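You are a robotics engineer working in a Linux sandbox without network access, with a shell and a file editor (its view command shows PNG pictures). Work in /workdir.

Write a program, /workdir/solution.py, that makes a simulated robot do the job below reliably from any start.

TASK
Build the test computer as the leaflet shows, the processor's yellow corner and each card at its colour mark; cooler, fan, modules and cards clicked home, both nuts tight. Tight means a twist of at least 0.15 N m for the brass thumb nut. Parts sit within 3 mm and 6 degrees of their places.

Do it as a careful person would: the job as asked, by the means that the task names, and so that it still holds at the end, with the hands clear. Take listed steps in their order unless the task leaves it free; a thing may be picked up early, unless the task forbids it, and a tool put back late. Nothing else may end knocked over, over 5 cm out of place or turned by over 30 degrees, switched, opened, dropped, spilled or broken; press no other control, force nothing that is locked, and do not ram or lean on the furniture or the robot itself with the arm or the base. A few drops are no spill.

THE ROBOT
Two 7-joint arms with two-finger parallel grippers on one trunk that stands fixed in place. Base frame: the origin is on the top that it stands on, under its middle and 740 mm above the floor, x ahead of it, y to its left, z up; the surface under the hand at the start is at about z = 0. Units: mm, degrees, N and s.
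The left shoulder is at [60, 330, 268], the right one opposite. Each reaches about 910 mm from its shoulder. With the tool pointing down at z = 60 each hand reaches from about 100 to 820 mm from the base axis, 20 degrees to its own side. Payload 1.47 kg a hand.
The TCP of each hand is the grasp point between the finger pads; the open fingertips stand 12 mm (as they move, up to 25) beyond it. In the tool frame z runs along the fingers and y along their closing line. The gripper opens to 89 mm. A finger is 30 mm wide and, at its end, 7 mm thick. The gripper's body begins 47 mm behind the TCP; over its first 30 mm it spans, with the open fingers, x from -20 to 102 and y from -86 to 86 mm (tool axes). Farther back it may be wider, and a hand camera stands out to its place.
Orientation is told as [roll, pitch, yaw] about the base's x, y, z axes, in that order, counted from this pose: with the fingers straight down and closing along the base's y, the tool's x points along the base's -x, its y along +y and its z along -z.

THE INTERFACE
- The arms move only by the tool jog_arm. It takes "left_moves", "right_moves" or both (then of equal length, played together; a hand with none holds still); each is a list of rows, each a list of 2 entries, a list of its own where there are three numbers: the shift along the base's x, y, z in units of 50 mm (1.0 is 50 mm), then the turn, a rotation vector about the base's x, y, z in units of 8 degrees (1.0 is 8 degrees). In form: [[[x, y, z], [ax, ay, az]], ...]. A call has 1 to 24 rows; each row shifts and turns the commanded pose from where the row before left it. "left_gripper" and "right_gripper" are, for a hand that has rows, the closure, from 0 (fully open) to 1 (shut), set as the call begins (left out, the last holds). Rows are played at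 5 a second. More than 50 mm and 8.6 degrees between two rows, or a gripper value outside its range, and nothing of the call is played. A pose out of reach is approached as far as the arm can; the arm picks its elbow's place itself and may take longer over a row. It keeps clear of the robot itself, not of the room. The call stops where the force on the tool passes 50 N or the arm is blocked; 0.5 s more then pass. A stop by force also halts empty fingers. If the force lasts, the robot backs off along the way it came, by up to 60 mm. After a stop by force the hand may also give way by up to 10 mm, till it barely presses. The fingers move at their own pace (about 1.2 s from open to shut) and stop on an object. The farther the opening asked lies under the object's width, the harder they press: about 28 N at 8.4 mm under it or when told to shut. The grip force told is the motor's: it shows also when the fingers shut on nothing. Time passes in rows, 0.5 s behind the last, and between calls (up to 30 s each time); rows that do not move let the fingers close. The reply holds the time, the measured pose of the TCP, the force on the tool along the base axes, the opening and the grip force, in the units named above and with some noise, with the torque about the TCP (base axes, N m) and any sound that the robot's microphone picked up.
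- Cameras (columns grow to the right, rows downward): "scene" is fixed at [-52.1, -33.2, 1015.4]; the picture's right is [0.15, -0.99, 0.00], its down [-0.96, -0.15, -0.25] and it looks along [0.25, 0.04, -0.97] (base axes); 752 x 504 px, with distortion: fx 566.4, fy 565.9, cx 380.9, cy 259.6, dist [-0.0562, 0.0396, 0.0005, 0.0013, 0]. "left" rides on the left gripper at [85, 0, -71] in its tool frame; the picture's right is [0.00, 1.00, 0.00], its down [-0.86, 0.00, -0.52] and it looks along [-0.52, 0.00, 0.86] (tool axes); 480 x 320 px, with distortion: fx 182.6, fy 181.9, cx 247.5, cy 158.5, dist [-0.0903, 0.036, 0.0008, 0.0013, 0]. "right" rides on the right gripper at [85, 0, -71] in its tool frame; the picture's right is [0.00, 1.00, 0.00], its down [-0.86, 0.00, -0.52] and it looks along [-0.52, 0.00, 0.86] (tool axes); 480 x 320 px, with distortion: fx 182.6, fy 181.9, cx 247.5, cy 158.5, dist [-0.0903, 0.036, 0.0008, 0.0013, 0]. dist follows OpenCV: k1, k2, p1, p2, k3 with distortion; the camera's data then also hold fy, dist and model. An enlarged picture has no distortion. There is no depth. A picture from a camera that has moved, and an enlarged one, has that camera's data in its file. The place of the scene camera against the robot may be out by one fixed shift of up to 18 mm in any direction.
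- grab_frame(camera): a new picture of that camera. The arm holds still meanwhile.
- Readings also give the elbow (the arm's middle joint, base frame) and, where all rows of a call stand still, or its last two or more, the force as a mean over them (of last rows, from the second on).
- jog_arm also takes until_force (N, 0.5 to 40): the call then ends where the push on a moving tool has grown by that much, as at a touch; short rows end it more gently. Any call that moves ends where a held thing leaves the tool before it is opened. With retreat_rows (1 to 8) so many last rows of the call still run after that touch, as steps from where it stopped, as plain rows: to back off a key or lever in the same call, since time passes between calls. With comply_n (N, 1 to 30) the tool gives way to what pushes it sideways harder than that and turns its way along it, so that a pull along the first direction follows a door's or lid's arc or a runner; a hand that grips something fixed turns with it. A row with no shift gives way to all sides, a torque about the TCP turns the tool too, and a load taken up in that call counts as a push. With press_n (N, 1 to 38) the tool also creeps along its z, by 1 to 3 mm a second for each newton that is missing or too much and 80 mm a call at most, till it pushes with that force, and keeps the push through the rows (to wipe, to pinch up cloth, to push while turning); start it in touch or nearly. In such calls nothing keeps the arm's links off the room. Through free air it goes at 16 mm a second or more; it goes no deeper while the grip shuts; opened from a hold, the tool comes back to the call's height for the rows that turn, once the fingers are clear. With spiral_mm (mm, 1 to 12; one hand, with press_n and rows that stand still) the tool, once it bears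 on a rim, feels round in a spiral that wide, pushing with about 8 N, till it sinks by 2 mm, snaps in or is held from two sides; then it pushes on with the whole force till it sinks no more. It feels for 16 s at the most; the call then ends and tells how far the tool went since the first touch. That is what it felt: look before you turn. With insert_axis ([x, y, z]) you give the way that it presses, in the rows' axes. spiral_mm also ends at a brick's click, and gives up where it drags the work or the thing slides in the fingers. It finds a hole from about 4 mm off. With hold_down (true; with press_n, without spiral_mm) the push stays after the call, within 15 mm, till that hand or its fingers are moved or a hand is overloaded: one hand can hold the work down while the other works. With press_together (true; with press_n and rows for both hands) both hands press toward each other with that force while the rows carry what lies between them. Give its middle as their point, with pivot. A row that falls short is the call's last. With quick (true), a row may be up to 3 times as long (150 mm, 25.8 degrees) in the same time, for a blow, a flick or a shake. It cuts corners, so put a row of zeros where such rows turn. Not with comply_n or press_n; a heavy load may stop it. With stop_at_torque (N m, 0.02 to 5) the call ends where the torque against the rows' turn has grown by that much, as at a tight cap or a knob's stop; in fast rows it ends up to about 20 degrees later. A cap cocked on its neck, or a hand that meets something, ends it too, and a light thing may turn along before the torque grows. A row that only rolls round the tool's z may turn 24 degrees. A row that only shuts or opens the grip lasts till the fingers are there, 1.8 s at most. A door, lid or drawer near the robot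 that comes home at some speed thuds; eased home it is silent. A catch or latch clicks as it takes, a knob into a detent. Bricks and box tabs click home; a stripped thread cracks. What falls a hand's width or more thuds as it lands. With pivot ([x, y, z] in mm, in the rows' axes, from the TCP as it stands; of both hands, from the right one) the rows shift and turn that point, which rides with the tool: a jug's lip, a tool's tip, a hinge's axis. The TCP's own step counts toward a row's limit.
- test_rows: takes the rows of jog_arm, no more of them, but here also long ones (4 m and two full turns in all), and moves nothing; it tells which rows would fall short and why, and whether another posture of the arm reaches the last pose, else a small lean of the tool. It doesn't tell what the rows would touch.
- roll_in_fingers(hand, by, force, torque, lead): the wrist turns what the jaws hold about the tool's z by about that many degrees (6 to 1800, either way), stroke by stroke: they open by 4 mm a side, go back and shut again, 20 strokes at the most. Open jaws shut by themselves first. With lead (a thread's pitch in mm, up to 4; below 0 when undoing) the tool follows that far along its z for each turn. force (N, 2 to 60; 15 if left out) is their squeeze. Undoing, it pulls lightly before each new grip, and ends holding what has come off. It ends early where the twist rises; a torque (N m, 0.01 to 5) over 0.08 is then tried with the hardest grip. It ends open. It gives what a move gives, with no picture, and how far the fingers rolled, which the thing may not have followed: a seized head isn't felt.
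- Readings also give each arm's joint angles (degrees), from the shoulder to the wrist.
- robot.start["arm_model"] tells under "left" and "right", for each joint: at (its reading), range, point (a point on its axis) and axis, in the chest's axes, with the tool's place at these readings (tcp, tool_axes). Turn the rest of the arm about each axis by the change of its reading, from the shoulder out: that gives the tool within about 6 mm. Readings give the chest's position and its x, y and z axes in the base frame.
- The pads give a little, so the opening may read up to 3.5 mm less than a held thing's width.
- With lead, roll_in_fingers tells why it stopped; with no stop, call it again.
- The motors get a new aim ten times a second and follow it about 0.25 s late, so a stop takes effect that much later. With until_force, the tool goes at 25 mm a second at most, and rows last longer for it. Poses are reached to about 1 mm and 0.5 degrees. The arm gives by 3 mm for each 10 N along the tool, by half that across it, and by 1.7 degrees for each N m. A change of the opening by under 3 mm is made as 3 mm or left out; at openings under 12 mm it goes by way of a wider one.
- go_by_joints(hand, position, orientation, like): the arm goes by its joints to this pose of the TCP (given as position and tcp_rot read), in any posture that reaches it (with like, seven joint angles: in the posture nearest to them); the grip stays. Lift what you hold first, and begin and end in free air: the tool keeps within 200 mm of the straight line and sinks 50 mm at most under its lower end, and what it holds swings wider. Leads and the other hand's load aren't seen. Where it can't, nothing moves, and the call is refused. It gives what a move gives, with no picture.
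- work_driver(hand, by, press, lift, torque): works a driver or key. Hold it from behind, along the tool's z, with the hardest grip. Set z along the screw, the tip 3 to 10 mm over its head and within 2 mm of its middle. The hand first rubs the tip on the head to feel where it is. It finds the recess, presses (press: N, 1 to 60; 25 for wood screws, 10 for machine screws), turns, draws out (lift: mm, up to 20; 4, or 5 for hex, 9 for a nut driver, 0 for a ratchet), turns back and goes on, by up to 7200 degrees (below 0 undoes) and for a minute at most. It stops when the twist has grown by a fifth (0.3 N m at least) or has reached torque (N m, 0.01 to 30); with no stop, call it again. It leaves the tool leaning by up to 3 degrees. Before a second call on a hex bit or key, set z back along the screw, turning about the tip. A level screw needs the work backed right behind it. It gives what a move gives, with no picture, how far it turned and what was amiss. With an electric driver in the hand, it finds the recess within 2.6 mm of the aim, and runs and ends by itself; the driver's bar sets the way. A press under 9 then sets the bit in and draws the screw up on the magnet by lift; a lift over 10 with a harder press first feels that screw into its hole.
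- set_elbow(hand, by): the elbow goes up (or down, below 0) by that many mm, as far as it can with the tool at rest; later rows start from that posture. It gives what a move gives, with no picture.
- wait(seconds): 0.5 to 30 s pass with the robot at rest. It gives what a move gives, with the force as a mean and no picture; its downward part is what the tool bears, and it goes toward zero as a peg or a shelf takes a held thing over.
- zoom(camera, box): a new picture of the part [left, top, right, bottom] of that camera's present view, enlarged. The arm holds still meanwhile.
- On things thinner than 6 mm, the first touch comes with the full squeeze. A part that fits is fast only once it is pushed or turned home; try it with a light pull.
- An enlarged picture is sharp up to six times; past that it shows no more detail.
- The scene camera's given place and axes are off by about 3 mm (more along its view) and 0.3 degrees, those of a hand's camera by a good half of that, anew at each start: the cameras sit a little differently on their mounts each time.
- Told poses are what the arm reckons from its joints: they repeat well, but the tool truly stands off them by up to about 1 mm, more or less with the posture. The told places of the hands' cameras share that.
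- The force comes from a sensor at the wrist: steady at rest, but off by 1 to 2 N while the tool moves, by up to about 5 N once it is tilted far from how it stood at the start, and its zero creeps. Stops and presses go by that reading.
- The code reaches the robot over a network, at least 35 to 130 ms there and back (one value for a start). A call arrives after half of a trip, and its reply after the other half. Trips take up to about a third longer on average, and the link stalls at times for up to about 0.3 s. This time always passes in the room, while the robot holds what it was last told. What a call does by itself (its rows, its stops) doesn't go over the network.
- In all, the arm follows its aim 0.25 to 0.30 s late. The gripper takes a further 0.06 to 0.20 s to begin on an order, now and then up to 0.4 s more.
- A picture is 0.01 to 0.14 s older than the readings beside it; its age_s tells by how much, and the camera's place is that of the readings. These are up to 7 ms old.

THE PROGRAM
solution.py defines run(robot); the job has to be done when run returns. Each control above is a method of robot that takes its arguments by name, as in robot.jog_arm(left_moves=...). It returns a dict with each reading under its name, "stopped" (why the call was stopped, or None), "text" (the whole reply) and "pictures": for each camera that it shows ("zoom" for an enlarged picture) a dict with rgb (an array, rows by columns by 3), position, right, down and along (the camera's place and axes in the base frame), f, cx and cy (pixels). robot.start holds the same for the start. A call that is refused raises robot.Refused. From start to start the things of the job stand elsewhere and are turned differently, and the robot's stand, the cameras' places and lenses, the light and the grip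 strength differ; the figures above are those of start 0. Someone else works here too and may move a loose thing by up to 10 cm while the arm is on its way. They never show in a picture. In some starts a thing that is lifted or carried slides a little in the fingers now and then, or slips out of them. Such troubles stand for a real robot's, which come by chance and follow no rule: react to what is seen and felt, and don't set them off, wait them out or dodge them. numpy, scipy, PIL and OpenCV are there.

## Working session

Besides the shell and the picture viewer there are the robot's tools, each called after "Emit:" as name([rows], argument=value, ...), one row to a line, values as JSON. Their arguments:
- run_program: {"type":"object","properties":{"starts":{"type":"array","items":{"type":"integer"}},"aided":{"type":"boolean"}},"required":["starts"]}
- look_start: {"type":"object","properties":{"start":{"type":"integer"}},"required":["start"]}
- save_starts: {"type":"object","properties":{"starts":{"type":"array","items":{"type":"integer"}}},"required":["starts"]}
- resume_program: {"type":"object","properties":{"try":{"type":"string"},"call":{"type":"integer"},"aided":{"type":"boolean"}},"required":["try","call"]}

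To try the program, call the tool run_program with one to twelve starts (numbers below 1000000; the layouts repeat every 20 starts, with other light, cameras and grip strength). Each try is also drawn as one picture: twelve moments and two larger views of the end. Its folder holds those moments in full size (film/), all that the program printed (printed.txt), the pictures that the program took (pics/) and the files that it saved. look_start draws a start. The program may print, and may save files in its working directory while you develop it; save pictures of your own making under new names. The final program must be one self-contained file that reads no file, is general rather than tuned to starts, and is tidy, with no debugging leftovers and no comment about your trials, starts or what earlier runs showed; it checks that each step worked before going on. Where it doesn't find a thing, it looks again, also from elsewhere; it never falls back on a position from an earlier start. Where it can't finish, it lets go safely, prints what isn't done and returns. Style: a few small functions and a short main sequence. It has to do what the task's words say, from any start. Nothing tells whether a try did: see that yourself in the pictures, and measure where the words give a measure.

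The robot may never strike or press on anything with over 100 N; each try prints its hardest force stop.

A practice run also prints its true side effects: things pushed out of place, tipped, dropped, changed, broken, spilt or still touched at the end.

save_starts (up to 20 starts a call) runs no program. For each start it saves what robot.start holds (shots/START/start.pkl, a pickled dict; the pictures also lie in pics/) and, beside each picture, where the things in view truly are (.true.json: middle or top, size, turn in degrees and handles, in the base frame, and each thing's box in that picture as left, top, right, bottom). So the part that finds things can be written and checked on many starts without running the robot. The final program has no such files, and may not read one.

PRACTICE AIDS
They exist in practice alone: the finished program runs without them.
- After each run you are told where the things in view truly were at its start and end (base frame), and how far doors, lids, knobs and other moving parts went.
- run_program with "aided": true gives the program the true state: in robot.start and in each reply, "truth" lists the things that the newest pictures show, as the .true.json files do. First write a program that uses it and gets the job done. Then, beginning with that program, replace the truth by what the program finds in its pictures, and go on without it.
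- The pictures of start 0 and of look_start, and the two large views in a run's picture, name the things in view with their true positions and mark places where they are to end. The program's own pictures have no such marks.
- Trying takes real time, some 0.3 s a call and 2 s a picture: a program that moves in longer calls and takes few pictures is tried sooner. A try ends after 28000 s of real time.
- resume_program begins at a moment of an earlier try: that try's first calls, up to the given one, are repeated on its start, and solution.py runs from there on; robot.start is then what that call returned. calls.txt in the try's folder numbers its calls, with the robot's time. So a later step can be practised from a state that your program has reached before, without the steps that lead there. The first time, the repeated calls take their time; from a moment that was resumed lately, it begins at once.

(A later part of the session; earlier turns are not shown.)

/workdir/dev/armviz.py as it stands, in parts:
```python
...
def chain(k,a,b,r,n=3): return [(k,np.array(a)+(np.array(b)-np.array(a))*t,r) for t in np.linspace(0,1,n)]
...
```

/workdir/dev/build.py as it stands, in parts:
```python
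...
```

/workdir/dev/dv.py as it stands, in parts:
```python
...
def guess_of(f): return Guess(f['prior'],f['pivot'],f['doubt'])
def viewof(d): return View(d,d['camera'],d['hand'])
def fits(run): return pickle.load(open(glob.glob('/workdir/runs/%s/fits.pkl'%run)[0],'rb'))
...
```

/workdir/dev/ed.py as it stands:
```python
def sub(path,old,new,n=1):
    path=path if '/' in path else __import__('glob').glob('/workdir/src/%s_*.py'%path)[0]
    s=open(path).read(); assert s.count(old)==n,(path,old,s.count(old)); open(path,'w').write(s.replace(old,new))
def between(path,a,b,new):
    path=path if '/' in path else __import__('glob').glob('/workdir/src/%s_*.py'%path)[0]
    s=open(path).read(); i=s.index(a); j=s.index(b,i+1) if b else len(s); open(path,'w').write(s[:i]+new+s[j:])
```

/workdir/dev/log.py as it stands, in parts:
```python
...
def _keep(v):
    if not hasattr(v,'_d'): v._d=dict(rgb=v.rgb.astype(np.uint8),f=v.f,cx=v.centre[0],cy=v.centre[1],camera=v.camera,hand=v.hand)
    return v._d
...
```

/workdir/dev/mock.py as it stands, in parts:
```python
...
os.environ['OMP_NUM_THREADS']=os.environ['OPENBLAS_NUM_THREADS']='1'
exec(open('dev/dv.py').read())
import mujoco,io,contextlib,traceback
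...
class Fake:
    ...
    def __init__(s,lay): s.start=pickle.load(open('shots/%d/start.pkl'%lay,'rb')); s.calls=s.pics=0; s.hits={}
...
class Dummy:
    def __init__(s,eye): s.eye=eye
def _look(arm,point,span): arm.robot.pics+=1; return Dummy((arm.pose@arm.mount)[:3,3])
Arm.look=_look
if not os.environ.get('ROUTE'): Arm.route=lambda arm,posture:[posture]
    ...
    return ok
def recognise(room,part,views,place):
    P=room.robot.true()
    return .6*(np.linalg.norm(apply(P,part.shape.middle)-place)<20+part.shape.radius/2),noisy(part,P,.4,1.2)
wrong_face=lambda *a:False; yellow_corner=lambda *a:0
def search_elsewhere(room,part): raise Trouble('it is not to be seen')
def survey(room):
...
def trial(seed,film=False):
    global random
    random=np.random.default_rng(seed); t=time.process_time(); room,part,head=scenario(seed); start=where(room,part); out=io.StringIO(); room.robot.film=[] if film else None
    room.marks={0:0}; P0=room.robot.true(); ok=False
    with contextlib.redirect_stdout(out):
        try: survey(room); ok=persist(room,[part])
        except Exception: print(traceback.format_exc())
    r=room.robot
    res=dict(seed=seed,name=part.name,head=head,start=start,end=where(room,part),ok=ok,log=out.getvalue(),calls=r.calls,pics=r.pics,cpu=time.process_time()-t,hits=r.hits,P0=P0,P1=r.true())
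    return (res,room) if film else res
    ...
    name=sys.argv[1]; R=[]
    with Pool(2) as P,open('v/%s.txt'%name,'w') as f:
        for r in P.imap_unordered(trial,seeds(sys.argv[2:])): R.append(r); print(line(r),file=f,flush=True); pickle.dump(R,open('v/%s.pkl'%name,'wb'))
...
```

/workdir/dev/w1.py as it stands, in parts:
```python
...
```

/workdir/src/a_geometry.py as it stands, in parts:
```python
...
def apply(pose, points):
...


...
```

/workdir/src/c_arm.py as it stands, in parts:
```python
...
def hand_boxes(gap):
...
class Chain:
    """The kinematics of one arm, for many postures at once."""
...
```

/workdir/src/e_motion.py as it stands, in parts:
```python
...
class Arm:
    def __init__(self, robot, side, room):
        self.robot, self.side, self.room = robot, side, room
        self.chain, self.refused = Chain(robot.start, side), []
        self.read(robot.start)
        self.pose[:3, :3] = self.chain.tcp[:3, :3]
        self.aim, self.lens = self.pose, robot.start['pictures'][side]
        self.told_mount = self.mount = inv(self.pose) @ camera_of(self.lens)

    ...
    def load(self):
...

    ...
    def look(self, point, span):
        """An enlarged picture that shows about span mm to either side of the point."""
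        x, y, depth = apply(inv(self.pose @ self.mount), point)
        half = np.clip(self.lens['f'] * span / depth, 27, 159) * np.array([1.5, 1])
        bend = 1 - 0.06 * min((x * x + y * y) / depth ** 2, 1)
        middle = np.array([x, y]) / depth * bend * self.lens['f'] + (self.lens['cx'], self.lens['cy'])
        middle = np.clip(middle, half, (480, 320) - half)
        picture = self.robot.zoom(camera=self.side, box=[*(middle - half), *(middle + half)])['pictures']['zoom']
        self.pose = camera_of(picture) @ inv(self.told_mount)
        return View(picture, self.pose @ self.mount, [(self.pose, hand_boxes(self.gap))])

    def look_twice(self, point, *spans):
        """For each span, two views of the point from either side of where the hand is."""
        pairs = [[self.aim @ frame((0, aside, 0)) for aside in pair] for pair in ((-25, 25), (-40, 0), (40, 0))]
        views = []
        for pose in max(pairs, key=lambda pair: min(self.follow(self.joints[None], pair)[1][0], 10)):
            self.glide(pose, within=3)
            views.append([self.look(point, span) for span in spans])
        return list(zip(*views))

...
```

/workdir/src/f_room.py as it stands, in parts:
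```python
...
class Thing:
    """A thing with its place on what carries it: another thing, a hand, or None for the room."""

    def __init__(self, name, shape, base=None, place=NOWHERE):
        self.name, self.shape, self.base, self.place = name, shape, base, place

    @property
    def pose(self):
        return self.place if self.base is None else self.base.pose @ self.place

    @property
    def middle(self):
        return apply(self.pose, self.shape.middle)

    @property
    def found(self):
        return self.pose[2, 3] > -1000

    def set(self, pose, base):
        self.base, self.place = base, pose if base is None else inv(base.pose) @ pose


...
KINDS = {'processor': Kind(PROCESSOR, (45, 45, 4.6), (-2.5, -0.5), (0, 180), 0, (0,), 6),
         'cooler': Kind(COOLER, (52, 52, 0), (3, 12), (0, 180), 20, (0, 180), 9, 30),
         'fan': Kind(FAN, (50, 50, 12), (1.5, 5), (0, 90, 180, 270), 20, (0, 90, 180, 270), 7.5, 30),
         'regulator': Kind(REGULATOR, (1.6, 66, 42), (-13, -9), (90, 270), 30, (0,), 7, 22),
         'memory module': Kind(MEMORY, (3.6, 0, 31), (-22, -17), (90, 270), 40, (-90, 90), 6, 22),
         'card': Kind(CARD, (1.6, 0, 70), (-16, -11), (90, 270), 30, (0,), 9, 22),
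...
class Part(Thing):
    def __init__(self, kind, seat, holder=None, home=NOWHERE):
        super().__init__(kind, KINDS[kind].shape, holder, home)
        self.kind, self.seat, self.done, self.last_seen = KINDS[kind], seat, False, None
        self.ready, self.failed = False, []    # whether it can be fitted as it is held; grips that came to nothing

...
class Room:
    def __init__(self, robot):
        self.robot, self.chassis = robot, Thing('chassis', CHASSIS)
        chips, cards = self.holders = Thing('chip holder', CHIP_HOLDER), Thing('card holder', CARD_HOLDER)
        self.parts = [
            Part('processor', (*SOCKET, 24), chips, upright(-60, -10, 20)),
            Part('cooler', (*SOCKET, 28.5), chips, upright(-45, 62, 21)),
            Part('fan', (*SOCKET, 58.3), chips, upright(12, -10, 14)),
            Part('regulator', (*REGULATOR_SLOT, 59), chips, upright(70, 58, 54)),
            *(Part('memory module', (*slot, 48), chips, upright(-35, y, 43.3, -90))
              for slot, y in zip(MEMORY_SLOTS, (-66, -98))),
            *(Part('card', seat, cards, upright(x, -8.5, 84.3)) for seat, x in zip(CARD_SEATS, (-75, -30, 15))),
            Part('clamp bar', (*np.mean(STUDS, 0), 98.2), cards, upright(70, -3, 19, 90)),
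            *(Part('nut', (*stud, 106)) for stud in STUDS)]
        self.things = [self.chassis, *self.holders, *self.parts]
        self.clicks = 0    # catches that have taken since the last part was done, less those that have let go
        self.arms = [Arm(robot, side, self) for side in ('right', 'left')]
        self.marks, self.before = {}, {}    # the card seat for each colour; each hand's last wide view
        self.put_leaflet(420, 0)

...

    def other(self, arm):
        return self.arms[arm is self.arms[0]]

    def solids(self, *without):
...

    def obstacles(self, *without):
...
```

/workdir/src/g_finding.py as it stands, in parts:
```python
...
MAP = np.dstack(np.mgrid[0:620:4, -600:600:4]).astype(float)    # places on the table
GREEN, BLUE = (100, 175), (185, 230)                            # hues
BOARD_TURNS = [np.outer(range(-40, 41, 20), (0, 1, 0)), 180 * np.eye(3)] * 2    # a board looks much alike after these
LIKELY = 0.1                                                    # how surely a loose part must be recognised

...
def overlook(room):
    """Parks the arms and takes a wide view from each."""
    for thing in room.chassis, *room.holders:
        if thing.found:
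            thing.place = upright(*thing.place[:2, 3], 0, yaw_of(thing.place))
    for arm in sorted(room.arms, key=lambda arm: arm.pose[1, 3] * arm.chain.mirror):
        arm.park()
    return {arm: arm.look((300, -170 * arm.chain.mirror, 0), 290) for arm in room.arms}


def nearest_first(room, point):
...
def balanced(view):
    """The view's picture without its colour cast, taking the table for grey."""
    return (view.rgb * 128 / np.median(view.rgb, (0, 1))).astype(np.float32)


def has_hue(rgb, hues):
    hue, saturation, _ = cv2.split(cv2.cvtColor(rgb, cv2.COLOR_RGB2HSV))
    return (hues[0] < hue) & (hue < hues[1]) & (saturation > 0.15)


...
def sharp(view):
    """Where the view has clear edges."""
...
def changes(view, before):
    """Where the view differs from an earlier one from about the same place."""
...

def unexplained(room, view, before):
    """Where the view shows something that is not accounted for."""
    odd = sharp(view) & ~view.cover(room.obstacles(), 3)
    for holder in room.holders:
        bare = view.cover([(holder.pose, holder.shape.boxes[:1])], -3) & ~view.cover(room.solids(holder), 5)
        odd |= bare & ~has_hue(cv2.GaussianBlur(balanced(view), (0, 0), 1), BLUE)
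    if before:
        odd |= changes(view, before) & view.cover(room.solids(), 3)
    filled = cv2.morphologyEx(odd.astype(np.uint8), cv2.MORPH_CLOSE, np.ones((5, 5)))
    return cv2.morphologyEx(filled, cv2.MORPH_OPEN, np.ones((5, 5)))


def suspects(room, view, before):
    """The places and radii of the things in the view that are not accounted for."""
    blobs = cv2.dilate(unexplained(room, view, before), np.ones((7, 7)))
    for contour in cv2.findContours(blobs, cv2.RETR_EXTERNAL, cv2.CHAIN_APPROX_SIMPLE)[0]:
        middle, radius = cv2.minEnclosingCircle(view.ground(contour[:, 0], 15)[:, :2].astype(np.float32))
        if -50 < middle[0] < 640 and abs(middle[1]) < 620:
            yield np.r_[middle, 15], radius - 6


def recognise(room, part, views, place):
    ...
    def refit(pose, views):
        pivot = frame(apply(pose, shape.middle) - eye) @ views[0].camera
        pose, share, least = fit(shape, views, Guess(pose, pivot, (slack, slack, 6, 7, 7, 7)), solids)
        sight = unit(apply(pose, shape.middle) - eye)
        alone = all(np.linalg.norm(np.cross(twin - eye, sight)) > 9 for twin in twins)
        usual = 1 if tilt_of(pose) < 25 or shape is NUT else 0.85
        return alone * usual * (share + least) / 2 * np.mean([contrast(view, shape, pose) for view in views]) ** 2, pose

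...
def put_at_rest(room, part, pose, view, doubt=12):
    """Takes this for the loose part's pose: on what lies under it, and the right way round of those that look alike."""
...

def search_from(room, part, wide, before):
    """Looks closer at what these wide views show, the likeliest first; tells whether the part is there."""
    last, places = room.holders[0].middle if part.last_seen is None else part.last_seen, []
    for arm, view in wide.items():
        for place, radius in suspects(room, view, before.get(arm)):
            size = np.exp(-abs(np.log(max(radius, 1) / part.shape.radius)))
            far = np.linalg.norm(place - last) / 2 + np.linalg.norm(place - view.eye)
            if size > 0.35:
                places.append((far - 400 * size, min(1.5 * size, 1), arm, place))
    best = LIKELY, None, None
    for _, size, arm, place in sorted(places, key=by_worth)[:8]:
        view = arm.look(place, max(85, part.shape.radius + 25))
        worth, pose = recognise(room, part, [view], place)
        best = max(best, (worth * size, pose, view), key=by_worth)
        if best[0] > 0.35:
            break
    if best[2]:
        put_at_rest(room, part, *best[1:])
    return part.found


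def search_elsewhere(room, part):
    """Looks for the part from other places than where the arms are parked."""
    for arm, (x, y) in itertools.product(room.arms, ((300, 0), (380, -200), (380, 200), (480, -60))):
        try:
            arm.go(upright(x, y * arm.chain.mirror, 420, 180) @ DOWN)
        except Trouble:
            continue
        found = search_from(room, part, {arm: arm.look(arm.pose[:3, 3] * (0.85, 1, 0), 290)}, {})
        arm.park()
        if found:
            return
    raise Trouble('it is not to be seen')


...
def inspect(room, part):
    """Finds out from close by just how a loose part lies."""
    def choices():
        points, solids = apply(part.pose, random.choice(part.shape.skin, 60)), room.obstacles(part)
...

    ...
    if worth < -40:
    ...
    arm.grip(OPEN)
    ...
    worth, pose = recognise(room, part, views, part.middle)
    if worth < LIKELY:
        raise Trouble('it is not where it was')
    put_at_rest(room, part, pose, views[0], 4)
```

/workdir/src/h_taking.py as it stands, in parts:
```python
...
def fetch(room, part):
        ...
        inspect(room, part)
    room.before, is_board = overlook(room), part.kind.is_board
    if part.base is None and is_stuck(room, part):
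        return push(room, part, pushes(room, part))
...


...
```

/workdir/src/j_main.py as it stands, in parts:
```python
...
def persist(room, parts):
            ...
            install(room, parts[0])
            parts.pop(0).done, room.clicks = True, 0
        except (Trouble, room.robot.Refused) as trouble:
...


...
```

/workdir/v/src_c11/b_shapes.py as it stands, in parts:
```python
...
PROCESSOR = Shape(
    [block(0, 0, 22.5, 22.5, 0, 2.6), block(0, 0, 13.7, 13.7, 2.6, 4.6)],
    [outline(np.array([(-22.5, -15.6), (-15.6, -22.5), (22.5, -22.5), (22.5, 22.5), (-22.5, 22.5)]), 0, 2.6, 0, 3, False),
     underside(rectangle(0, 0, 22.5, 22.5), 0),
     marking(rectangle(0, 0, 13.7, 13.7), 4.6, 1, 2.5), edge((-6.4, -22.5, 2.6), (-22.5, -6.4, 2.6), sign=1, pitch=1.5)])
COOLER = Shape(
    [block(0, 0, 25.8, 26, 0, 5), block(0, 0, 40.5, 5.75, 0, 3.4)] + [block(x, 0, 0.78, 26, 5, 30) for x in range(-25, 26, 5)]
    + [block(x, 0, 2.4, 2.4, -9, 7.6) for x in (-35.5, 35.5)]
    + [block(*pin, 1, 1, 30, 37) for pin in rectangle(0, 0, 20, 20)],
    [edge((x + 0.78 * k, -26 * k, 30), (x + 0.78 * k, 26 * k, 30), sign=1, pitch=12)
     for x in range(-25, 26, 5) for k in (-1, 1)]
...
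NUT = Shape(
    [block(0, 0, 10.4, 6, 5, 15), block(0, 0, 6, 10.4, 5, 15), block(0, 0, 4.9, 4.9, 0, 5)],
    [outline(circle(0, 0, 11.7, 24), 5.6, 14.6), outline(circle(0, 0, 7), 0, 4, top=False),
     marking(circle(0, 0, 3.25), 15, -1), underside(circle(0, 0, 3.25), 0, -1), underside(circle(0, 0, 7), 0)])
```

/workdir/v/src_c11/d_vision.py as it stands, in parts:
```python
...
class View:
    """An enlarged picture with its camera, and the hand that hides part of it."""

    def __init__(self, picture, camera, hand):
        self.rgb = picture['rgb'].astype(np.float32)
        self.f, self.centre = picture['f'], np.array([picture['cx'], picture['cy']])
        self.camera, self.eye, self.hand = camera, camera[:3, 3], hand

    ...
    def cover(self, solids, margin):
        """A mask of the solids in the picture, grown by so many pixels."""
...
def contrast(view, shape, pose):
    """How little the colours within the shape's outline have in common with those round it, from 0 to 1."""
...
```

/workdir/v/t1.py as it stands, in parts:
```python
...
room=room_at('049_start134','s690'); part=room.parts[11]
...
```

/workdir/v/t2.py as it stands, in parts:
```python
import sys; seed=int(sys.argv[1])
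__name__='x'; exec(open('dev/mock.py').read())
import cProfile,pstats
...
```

```bash
cd /workdir && export PYTHONPATH=$PYTHONPATH:dev && cp -r src v/src_c12 && python3 - <<'E'
from ed import *
# white balance from the wide view
sub('d','''    def __init__(self, picture, camera, hand):
        self.rgb = picture['rgb'].astype(np.float32)
''','''    def __init__(self, picture, camera, hand, grey=128):
        self.rgb, self.grey = picture['rgb'].astype(np.float32), grey
''')
sub('e',"[(self.pose, hand_boxes(self.gap))])","[(self.pose, hand_boxes(self.gap))], self.grey)")
sub('e',"self.chain, self.refused = Chain(robot.start, side), []","self.chain, self.refused, self.grey = Chain(robot.start, side), [], 128")
sub('e','''    def look_twice(''','''    def look_round(self, point):
        """A wide view; it also tells which colour the grey table has for this camera."""
        view = self.look(point, 290)
        self.grey = view.grey = np.median(view.rgb, (0, 1))
        return view

    def look_twice(''')
sub('g',"arm.look((300, -170 * arm.chain.mirror, 0), 290) for","arm.look_round((300, -170 * arm.chain.mirror, 0)) for")
sub('g',"arm.look(arm.pose[:3, 3] * (0.85, 1, 0), 290)}","arm.look_round(arm.pose[:3, 3] * (0.85, 1, 0))}")
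sub('g','''    """The view's picture without its colour cast, taking the table for grey."""
    return (view.rgb * 128 / np.median(view.rgb, (0, 1))).astype(np.float32)''','''    """The view's picture without its colour cast."""
    return (view.rgb * 128 / view.grey).astype(np.float32)''')
sub('g','''GREEN, BLUE = (100, 175), (185, 230)                            # hues
''','''GREEN, BLUE = (100, 175, 0.15), (185, 230, 0.15)                # from and to which hue, and the least saturation
PAINTS = {PROCESSOR: (245, 350, 0.06), NUT: (20, 65, 0.25)}
''')
sub('g','(saturation > 0.15)','(saturation > hues[2])')
between('g','def unexplained','def suspects','''def unexplained(room, view, before):
    """Where the view shows something that is not accounted for."""
    colours = cv2.GaussianBlur(balanced(view), (0, 0), 1)
    odd = (sharp(view) | has_hue(colours, (70, 350, 0.12))) & ~view.cover(room.obstacles(), 3)
    for holder in room.holders:
        bare = view.cover([(holder.pose, holder.shape.boxes[:1])], -3) & ~view.cover(room.solids(holder), 5)
        odd |= bare & ~has_hue(colours, BLUE)
    if before:
        odd |= changes(view, before)
    filled = cv2.morphologyEx(odd.astype(np.uint8), cv2.MORPH_CLOSE, np.ones((5, 5)))
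    return cv2.morphologyEx(filled, cv2.MORPH_OPEN, np.ones((5, 5)))


''')
sub('g','''def recognise(''','''def likeness(view, shape, pose):
    """How well what lies within the outline stands out and has the thing's own colour or grain, from 0 to 1."""
    def share(mask):
        return (mask & inside).sum() / max(inside.sum(), 1)

    inside, distinct = view.cover([(pose, shape.boxes)], -1), contrast(view, shape, pose)
    if shape is COOLER:
        distinct = max(distinct, share(sharp(view)))
    return distinct ** 2 * (min(share(has_hue(balanced(view), PAINTS[shape])) / 0.3, 1) if shape in PAINTS else 1)


def recognise(''')
sub('g',"np.mean([contrast(view, shape, pose) for view in views]) ** 2, pose","np.mean([likeness(view, shape, pose) for view in views]), pose")
between('g','def search_from','def search_elsewhere','''def search_from(room, part, wide, before):
    """Looks closer at what these wide views show, the likeliest first; tells whether the part is there."""
    last = room.holders[0].middle if part.last_seen is None else part.last_seen
    places = [] if part.last_seen is None else [(200, 1, nearest_first(room, last)[0], np.r_[last[:2], 20])]
    for arm, view in wide.items():
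        for place, radius in suspects(room, view, before.get(arm)):
            size = np.exp(-abs(np.log(max(radius, 1) / part.shape.radius)))
            far = np.linalg.norm(place - last) / 2 + np.linalg.norm(place - view.eye)
            if size > 0.35:
                places.append((far - 400 * size, min(1.5 * size, 1), arm, place))
    best = LIKELY, None, None
    for _, size, arm, place in sorted(places, key=by_worth)[:10]:
        view = arm.look(place, max(85, part.shape.radius + 25))
        worth, pose = recognise(room, part, [view], place)
        in_vain = sum(np.linalg.norm(apply(pose, part.shape.middle) - old) < 25 for old in part.missed_at)
        best = max(best, (worth * size * 0.6 ** in_vain, pose, view), key=by_worth)
        if best[0] > CLEAR:
            break
    if best[2]:
        put_at_rest(room, part, *best[1:])
    if best[0] > CLEAR:
        room.wall = min(room.wall, part.middle[1] - 35)
    return part.found


''')
sub('g','LIKELY = 0.1                                                    # how surely a loose part must be recognised',
        'LIKELY, CLEAR = 0.1, 0.35                                       # how surely a loose part is recognised')
sub('g','''    if worth < LIKELY:
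        raise''','''    if worth < LIKELY:
        part.missed_at.append(part.middle)
        raise''')
sub('f',"self.kind, self.seat, self.done, self.last_seen = KINDS[kind], seat, False, None\n","self.kind, self.seat, self.done = KINDS[kind], seat, False\n        self.last_seen, self.missed_at = None, []\n")
between('f','''    @property
    def wall''','    def other','')
sub('f',"        self.arms = [Arm","        self.wall = -505   # the wall on the right stands beyond this y, and beyond all that is on the table\n        self.arms = [Arm")
sub('f',"# the card seat for each colour; each hand's last wide view","# the card seat for each colour; each hand's wide view before this part")
sub('h',"    room.before, is_board = overlook(room), part.kind.is_board\n","    wide, is_board = overlook(room), part.kind.is_board\n    room.before = room.before or wide\n")
sub('j',"parts.pop(0).done, room.clicks = True, 0","parts.pop(0).done, room.clicks, room.before = True, 0, {}")
sub('dev/dv.py',"def viewof(d): return View(d,d['camera'],d['hand'])","def viewof(d): return View(d,d['camera'],d['hand'],d.get('grey',np.median(d['rgb'],(0,1))))")
sub('dev/log.py',"camera=v.camera,hand=v.hand)","camera=v.camera,hand=v.hand,grey=v.grey)")
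sub('dev/mock.py',"Arm.look=_look","Arm.look=_look; Arm.look_round=lambda arm,point:_look(arm,point,0)")
E
grep -n "wide\b" runs/048_start6*/printed.txt | head -0; for r in 048_start62 048_start63 048_start65 048_start67; do python3 - <<E
import pickle
print('$r',[k for k in pickle.load(open('/workdir/runs/$r/cp.pkl','rb')) if not str(k).startswith('wide')])
E
done; python3 dev/sum.py 048_start6 '0 proc' 700
```

```text
048_start62 ['s32', 0, 's74', 1, 2, 3, 's246', 's290', 4, 's395', 's516', 5, 'p551', 's643', 's776', 's840', 6, 's1017', 's1044', 7, 8, 'p1121', 9, 's1223', 10, 11]
048_start63 ['s26', 0, 1, 's121', 2, 's212', 's246', 's290', 's320', 's348', 's377', 's420']
048_start65 ['s26', 0, 's69', 's123', 's161', 's193', 's221', 's280', 's310', 's345', 's378', 's415', 's446']
048_start67 ['s27', 0, 's71', 's115', 's148', 's176', 's208', 's241', 's271', 's307', 's357', 's394', 's421']
##### 048_start61 0 processor#28: pick right tilt 0.0 tool tilt 0.0 mid [-0 0 18.7] Pr97 Pr82 [g44.9] seat 15.0 0.0 Cs82 Pr75 Pr75 Pr75 Cs79 Pr78 touch 6.8 Cs81 Pr91 check [0.3 0.2 -0.1] [-0.2 -0.3 -0.1]
RESULT [9, 10, 11] real 1643 cpu 427 zoo 239/112 go_ 138/170 jog 279/344 wai 24/38
##### 048_start62 0 processor#32: pick right tilt 0.0 tool tilt 0.0 mid [-0 0 18.7] Pr96 Pr88 [g44.7] DROP l60 [g0.0] 
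   !! processor: dropped on purpose
      Cs81 Cr77 Cr95 Cr80 Fn67 Rr84 My83 My80 Cd57 Cd88 Cd75 Br71 Nt88 Nt90 {rec#61 PROCESSOR 0.70 x1 [323 -211 13] tilt 2} surveyed s74 [] {rec#62 PROCESSOR 0.81 x2 [326 -214 23] tilt 1} pick right tilt 0.0 tool tilt 0.0 mid [-0 0 18.7] Pr98 Pr96 [g44.7] seat 15.0 0.0 Cs87 Pr66 Pr64 Pr64 Cs85 Pr71 Pr72 Pr72 touch 5.8 Cs85 Pr95 check [-0.2 0.1 0.1] [-0.6 -0.6 -0.3]
RESULT built real 3487 cpu 937 zoo 428/198 go_ 299/464 jog 819/1296 wai 29/17
##### 048_start63 0 processor#26: pick right tilt 0.0 tool tilt 0.0 mid [-0 0 18.7] Pr94 Pr81 [g45.1] seat 15.0 0.0 Cs86 Pr70 Pr70 Pr67 Cs66 Pr80 touch 5.9 Cs95 Pr84 check [-2 -0.4 0.8] [-0.0 2.5 -0.0] [g12.8] [g0.0] Cs95 Pr83 check [0.4 -0.6 0.0] [0.4 1.4 -0.4]
RESULT [2, 3, 4, 5, 6, 7, 8, 9, 10, 11] real 1445 cpu 465 zoo 235/160 go_ 85/100 jog 102/104 wai 28/31
##### 048_start64 0 processor#34: pick right tilt 0.0 tool tilt 0.0 mid [-0 0 18.7] Pr92 Pr92 [g44.9] seat 15.0 0.0 Cs77 Pr65 Pr69 Pr72 Cs92 Pr73 Pr74 Pr74 touch 6.5 Cs91 Pr80 check [-0.2 -0.3 -0.6] [-0.4 0.3 0.0]
RESULT built real 1664 cpu 249 zoo 175/100 go_ 119/156 jog 508/776 wai 4/2
##### 048_start65 0 processor#26: pick right tilt 0.0 tool tilt 0.0 mid [-0 0 18.7] Pr97 Pr70 [g44.9] seat 15.0 0.0 DROP t0.9 <#42 heard: thud> [g0.0] 
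   !! processor: dropped on purpose
      Cs68 Cr63 Cr77 Cr85 Fn67 Rr88 My85 My82 Cd91 Cd74 Cd63 Br69 Nt87 Nt56 {rec#55 PROCESSOR 0.16 x1 [282 -145 38] tilt 111} {rec#56 PROCESSOR 0.29 x1 [321 5 30] tilt 49} {rec#57 PROCESSOR 0.73 x1 [322 -2 24] tilt 9} surveyed s69 [] {rec#58 PROCESSOR 0.77 x2 [322 0 29] tilt 7} pick left tilt 7.0 tool tilt 7.0 mid [-0 0 20.7] Pr86(#59 -2,-5,-0,-0,-0,0) Pr86 [g49.5] 
   !! processor: the fingers missed it
      Cs70 Cr68 Cr77 Cr86 Fn67 Rr93 My95 My84 Cd91 Cd74 Cd68 Br69 Nt90 Nt58 {rec#75 PROCESSOR 0.22 x1 [480 33 30] tilt 95}
RESULT [0, 1, 2, 3, 4, 5, 6, 7, 8, 9, 10, 11] real 1571 cpu 539 zoo 297/213 go_ 78/86 jog 66/52 wai 25/23
##### 048_start67 0 processor#27: pick right tilt 0.0 tool tilt 0.0 mid [-0 0 18.7] Pr95 Pr91 [g44.9] seat 15.0 0.0 DROP t0.5 [g0.0] 
   !! processor: dropped on purpose
      Cs78 Cr44(#42 -1,-1,-2,-0,0,0) Cr69 Cr82 Fn65 Rr90 My89 My68 Cd89 Cd92 Cd66 Br67 Nt90 Nt90 {rec#55 PROCESSOR 0.08 x1 [273 -93 10] tilt 177} {rec#56 PROCESSOR 0.05 x1 [283 -108 23] tilt 150} {rec#57 PROCESSOR 0.12 x1 [466 -519 33] tilt 108} {rec#58 PROCESSOR 0.05 x1 [-15 -320 29] tilt 54} surveyed s71 ['processor'] {rec#59 PROCESSOR 0.08 x1 [8 304 32] tilt 90} {rec#60 PROCESSOR 0.14 x1 [166 -40 31] tilt 93} {rec#61 PROCESSOR 0.08 x1 [92 -93 30] tilt 77} {rec#62 PROCESSOR 0.01 x2 [158 5 22] tilt 40} 
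   !! processor: it is not where it wa
RESULT [0, 1, 2, 3, 4, 5, 6, 7, 8, 9, 10, 11] real 1572 cpu 533 zoo 293/207 go_ 93/98 jog 52/42 wai 25/25
##### 048_start68 0 processor#27: pick left tilt 0.0 tool tilt 0.0 mid [-0 0 18.7] Pr95 Pr93 [g44.9] seat 15.0 0.0 Cs89 Pr69 Pr63 Pr63 Cs84 Pr78 touch 5.5 Cs93 Pr94 check [-0.0 0.1 -0.1] [-0.1 -0.0 -0.0]
RESULT built real 1986 cpu 331 zoo 239/109 go_ 191/242 jog 612/897 wai 12/5
##### 048_start69 0 processor#27: pick right tilt 0.0 tool tilt 0.0 mid [-0 0 18.7] Pr97 Pr86 [g44.8] seat 15.0 0.0 Cs80 Pr73 Pr67 Pr67 Cs78 Pr83 touch 5.1 Cs81 Pr97 check [0.0 -0.0 0.2] [-0.4 0.2 -0.1]
RESULT built real 1510 cpu 149 zoo 171/90 go_ 109/135 jog 551/863 wai 4/2
```

```bash
cd /workdir && export PYTHONPATH=$PYTHONPATH:dev && python3 dev/w1.py 048_start67:s71 048_start65:s123 049_start134:s690
```

```text
[10, 29, 53, 97, 129, 157, 190, 222, 251, 288, 318, 340, 377, 403]
left [([-29.0, -329.0], 35), ([285.0, -102.0], 36), ([371.0, 22.0], 35)]
right [([-27.0, 348.0], 21), ([-31.0, -416.0], 57), ([-31.0, -295.0], 55), ([259.0, -528.0], 10), ([284.0, -103.0], 34), ([365.0, -528.0], 9), ([371.0, 5.0], 33), ([476.0, -527.0], 57)]
[9, 28, 52, 80, 101, 134, 141, 176, 202, 232, 250, 263, 288, 325, 359, 389, 395, 429, 462]
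left [([-30.0, -328.0], 34), ([-45.0, 123.0], 55), ([-45.0, 583.0], 57), ([493.0, 170.0], 28), ([497.0, 271.0], 5), ([496.0, 324.0], 6)]
right [([-35.0, 335.0], 21), ([-33.0, -426.0], 66), ([-33.0, -249.0], 80), ([26.0, -577.0], 40), ([323.0, 274.0], 12), ([411.0, 43.0], 9), ([411.0, 78.0], 10), ([454.0, -569.0], 8), ([479.0, -0.0], 7), ([488.0, 163.0], 13)]
[10, 29, 69, 105, 173, 212, 253, 286, 322, 360, 398, 443, 464, 481, 531, 664, 686, 699, 714, 731, 747, 761, 775, 792, 806, 823, 834]
left [([-19.0, -318.0], 23), ([138.0, -324.0], 32)]
right [([-26.0, 337.0], 32), ([-29.0, -271.0], 71), ([18.0, -578.0], 20), ([-28.0, -432.0], 71), ([141.0, -331.0], 21), ([322.0, -311.0], 16), ([456.0, -571.0], 8)]
```

View /workdir/v/a.png

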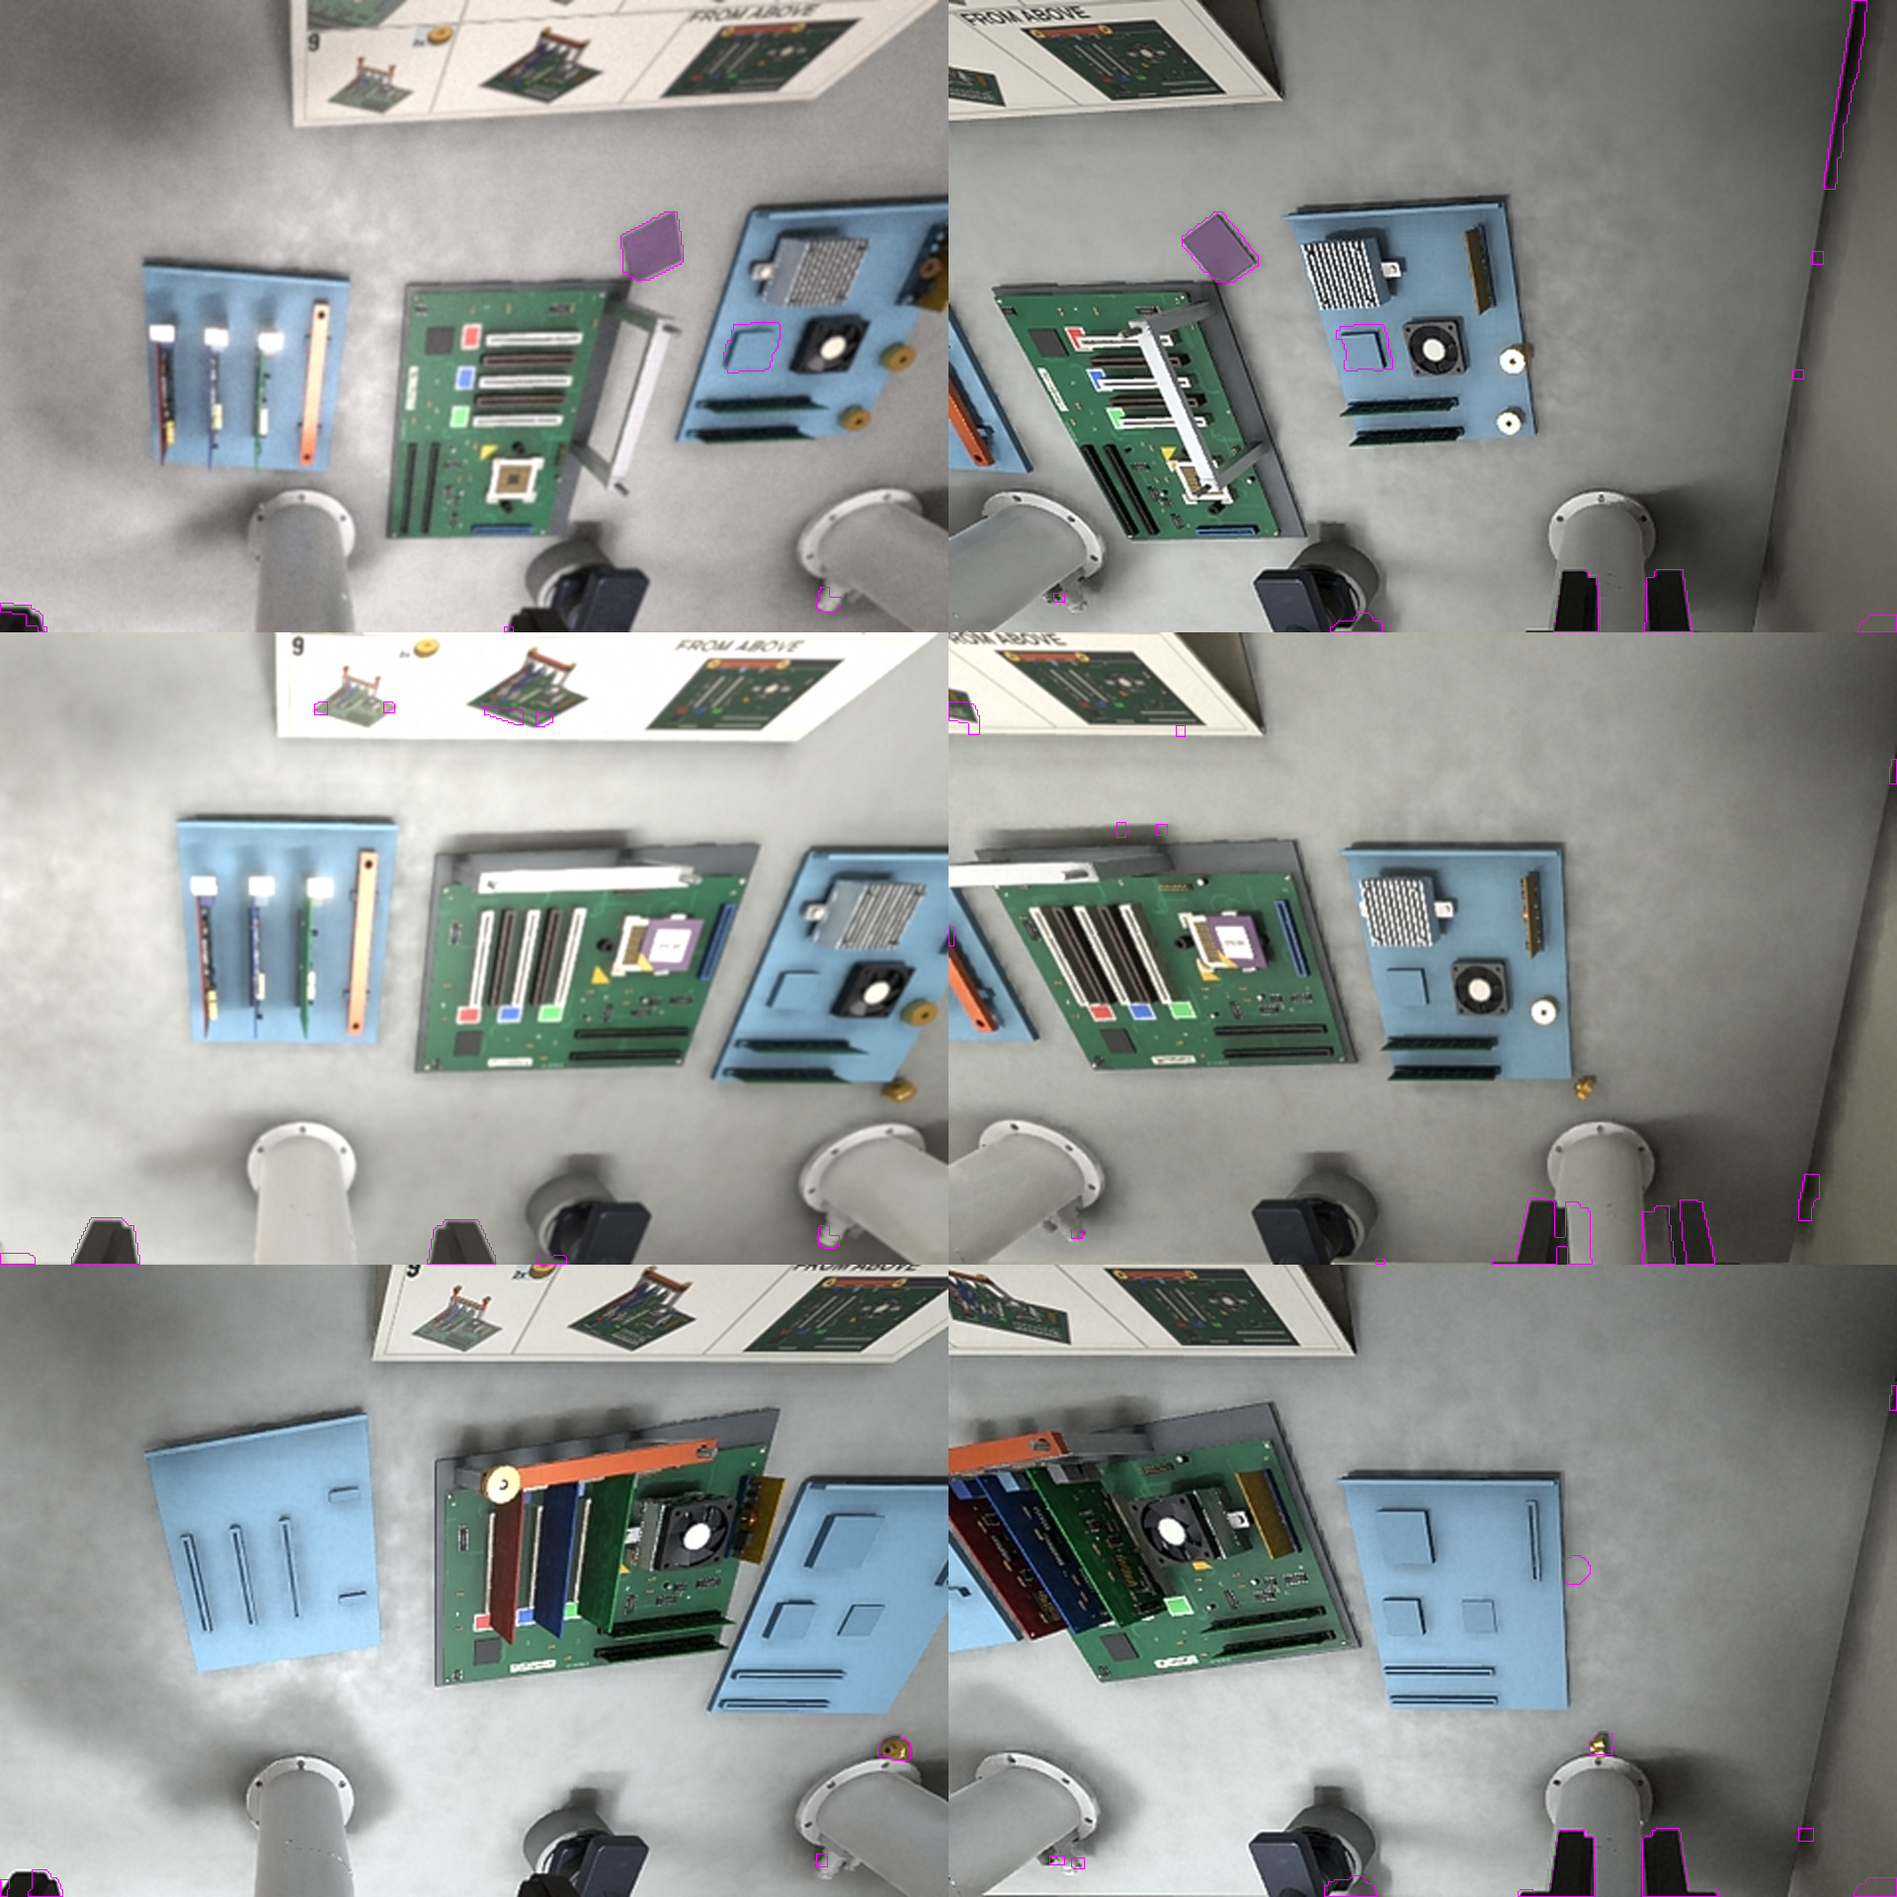

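```bash
cd /workdir && export PYTHONPATH=$PYTHONPATH:dev && python3 - <<'E'
from ed import *
sub('g',"if -50 < middle[0] < 640","if 0 < middle[0] < 640")
sub('dev/mock.py',"with Pool(2) as P","with Pool(int(os.environ.get('N',2))) as P")
sub('dev/mock.py',"    room.marks={0:0};","    import signal\n    def _late(*a): raise TimeoutError('late')\n    signal.signal(signal.SIGVTALRM,_late); signal.setitimer(signal.ITIMER_VIRTUAL,240)\n    room.marks={0:0};")
E
python3 dev/build.py dev/log.py dev/x7.py && python3 -c "import solution" && (N=1 nohup nice -n 19 python3 dev/mock.py m13 0,1,2,3,4,6,9,10,11:14 > v/m13.log 2>&1 &)
```

```text
2041 lines
```

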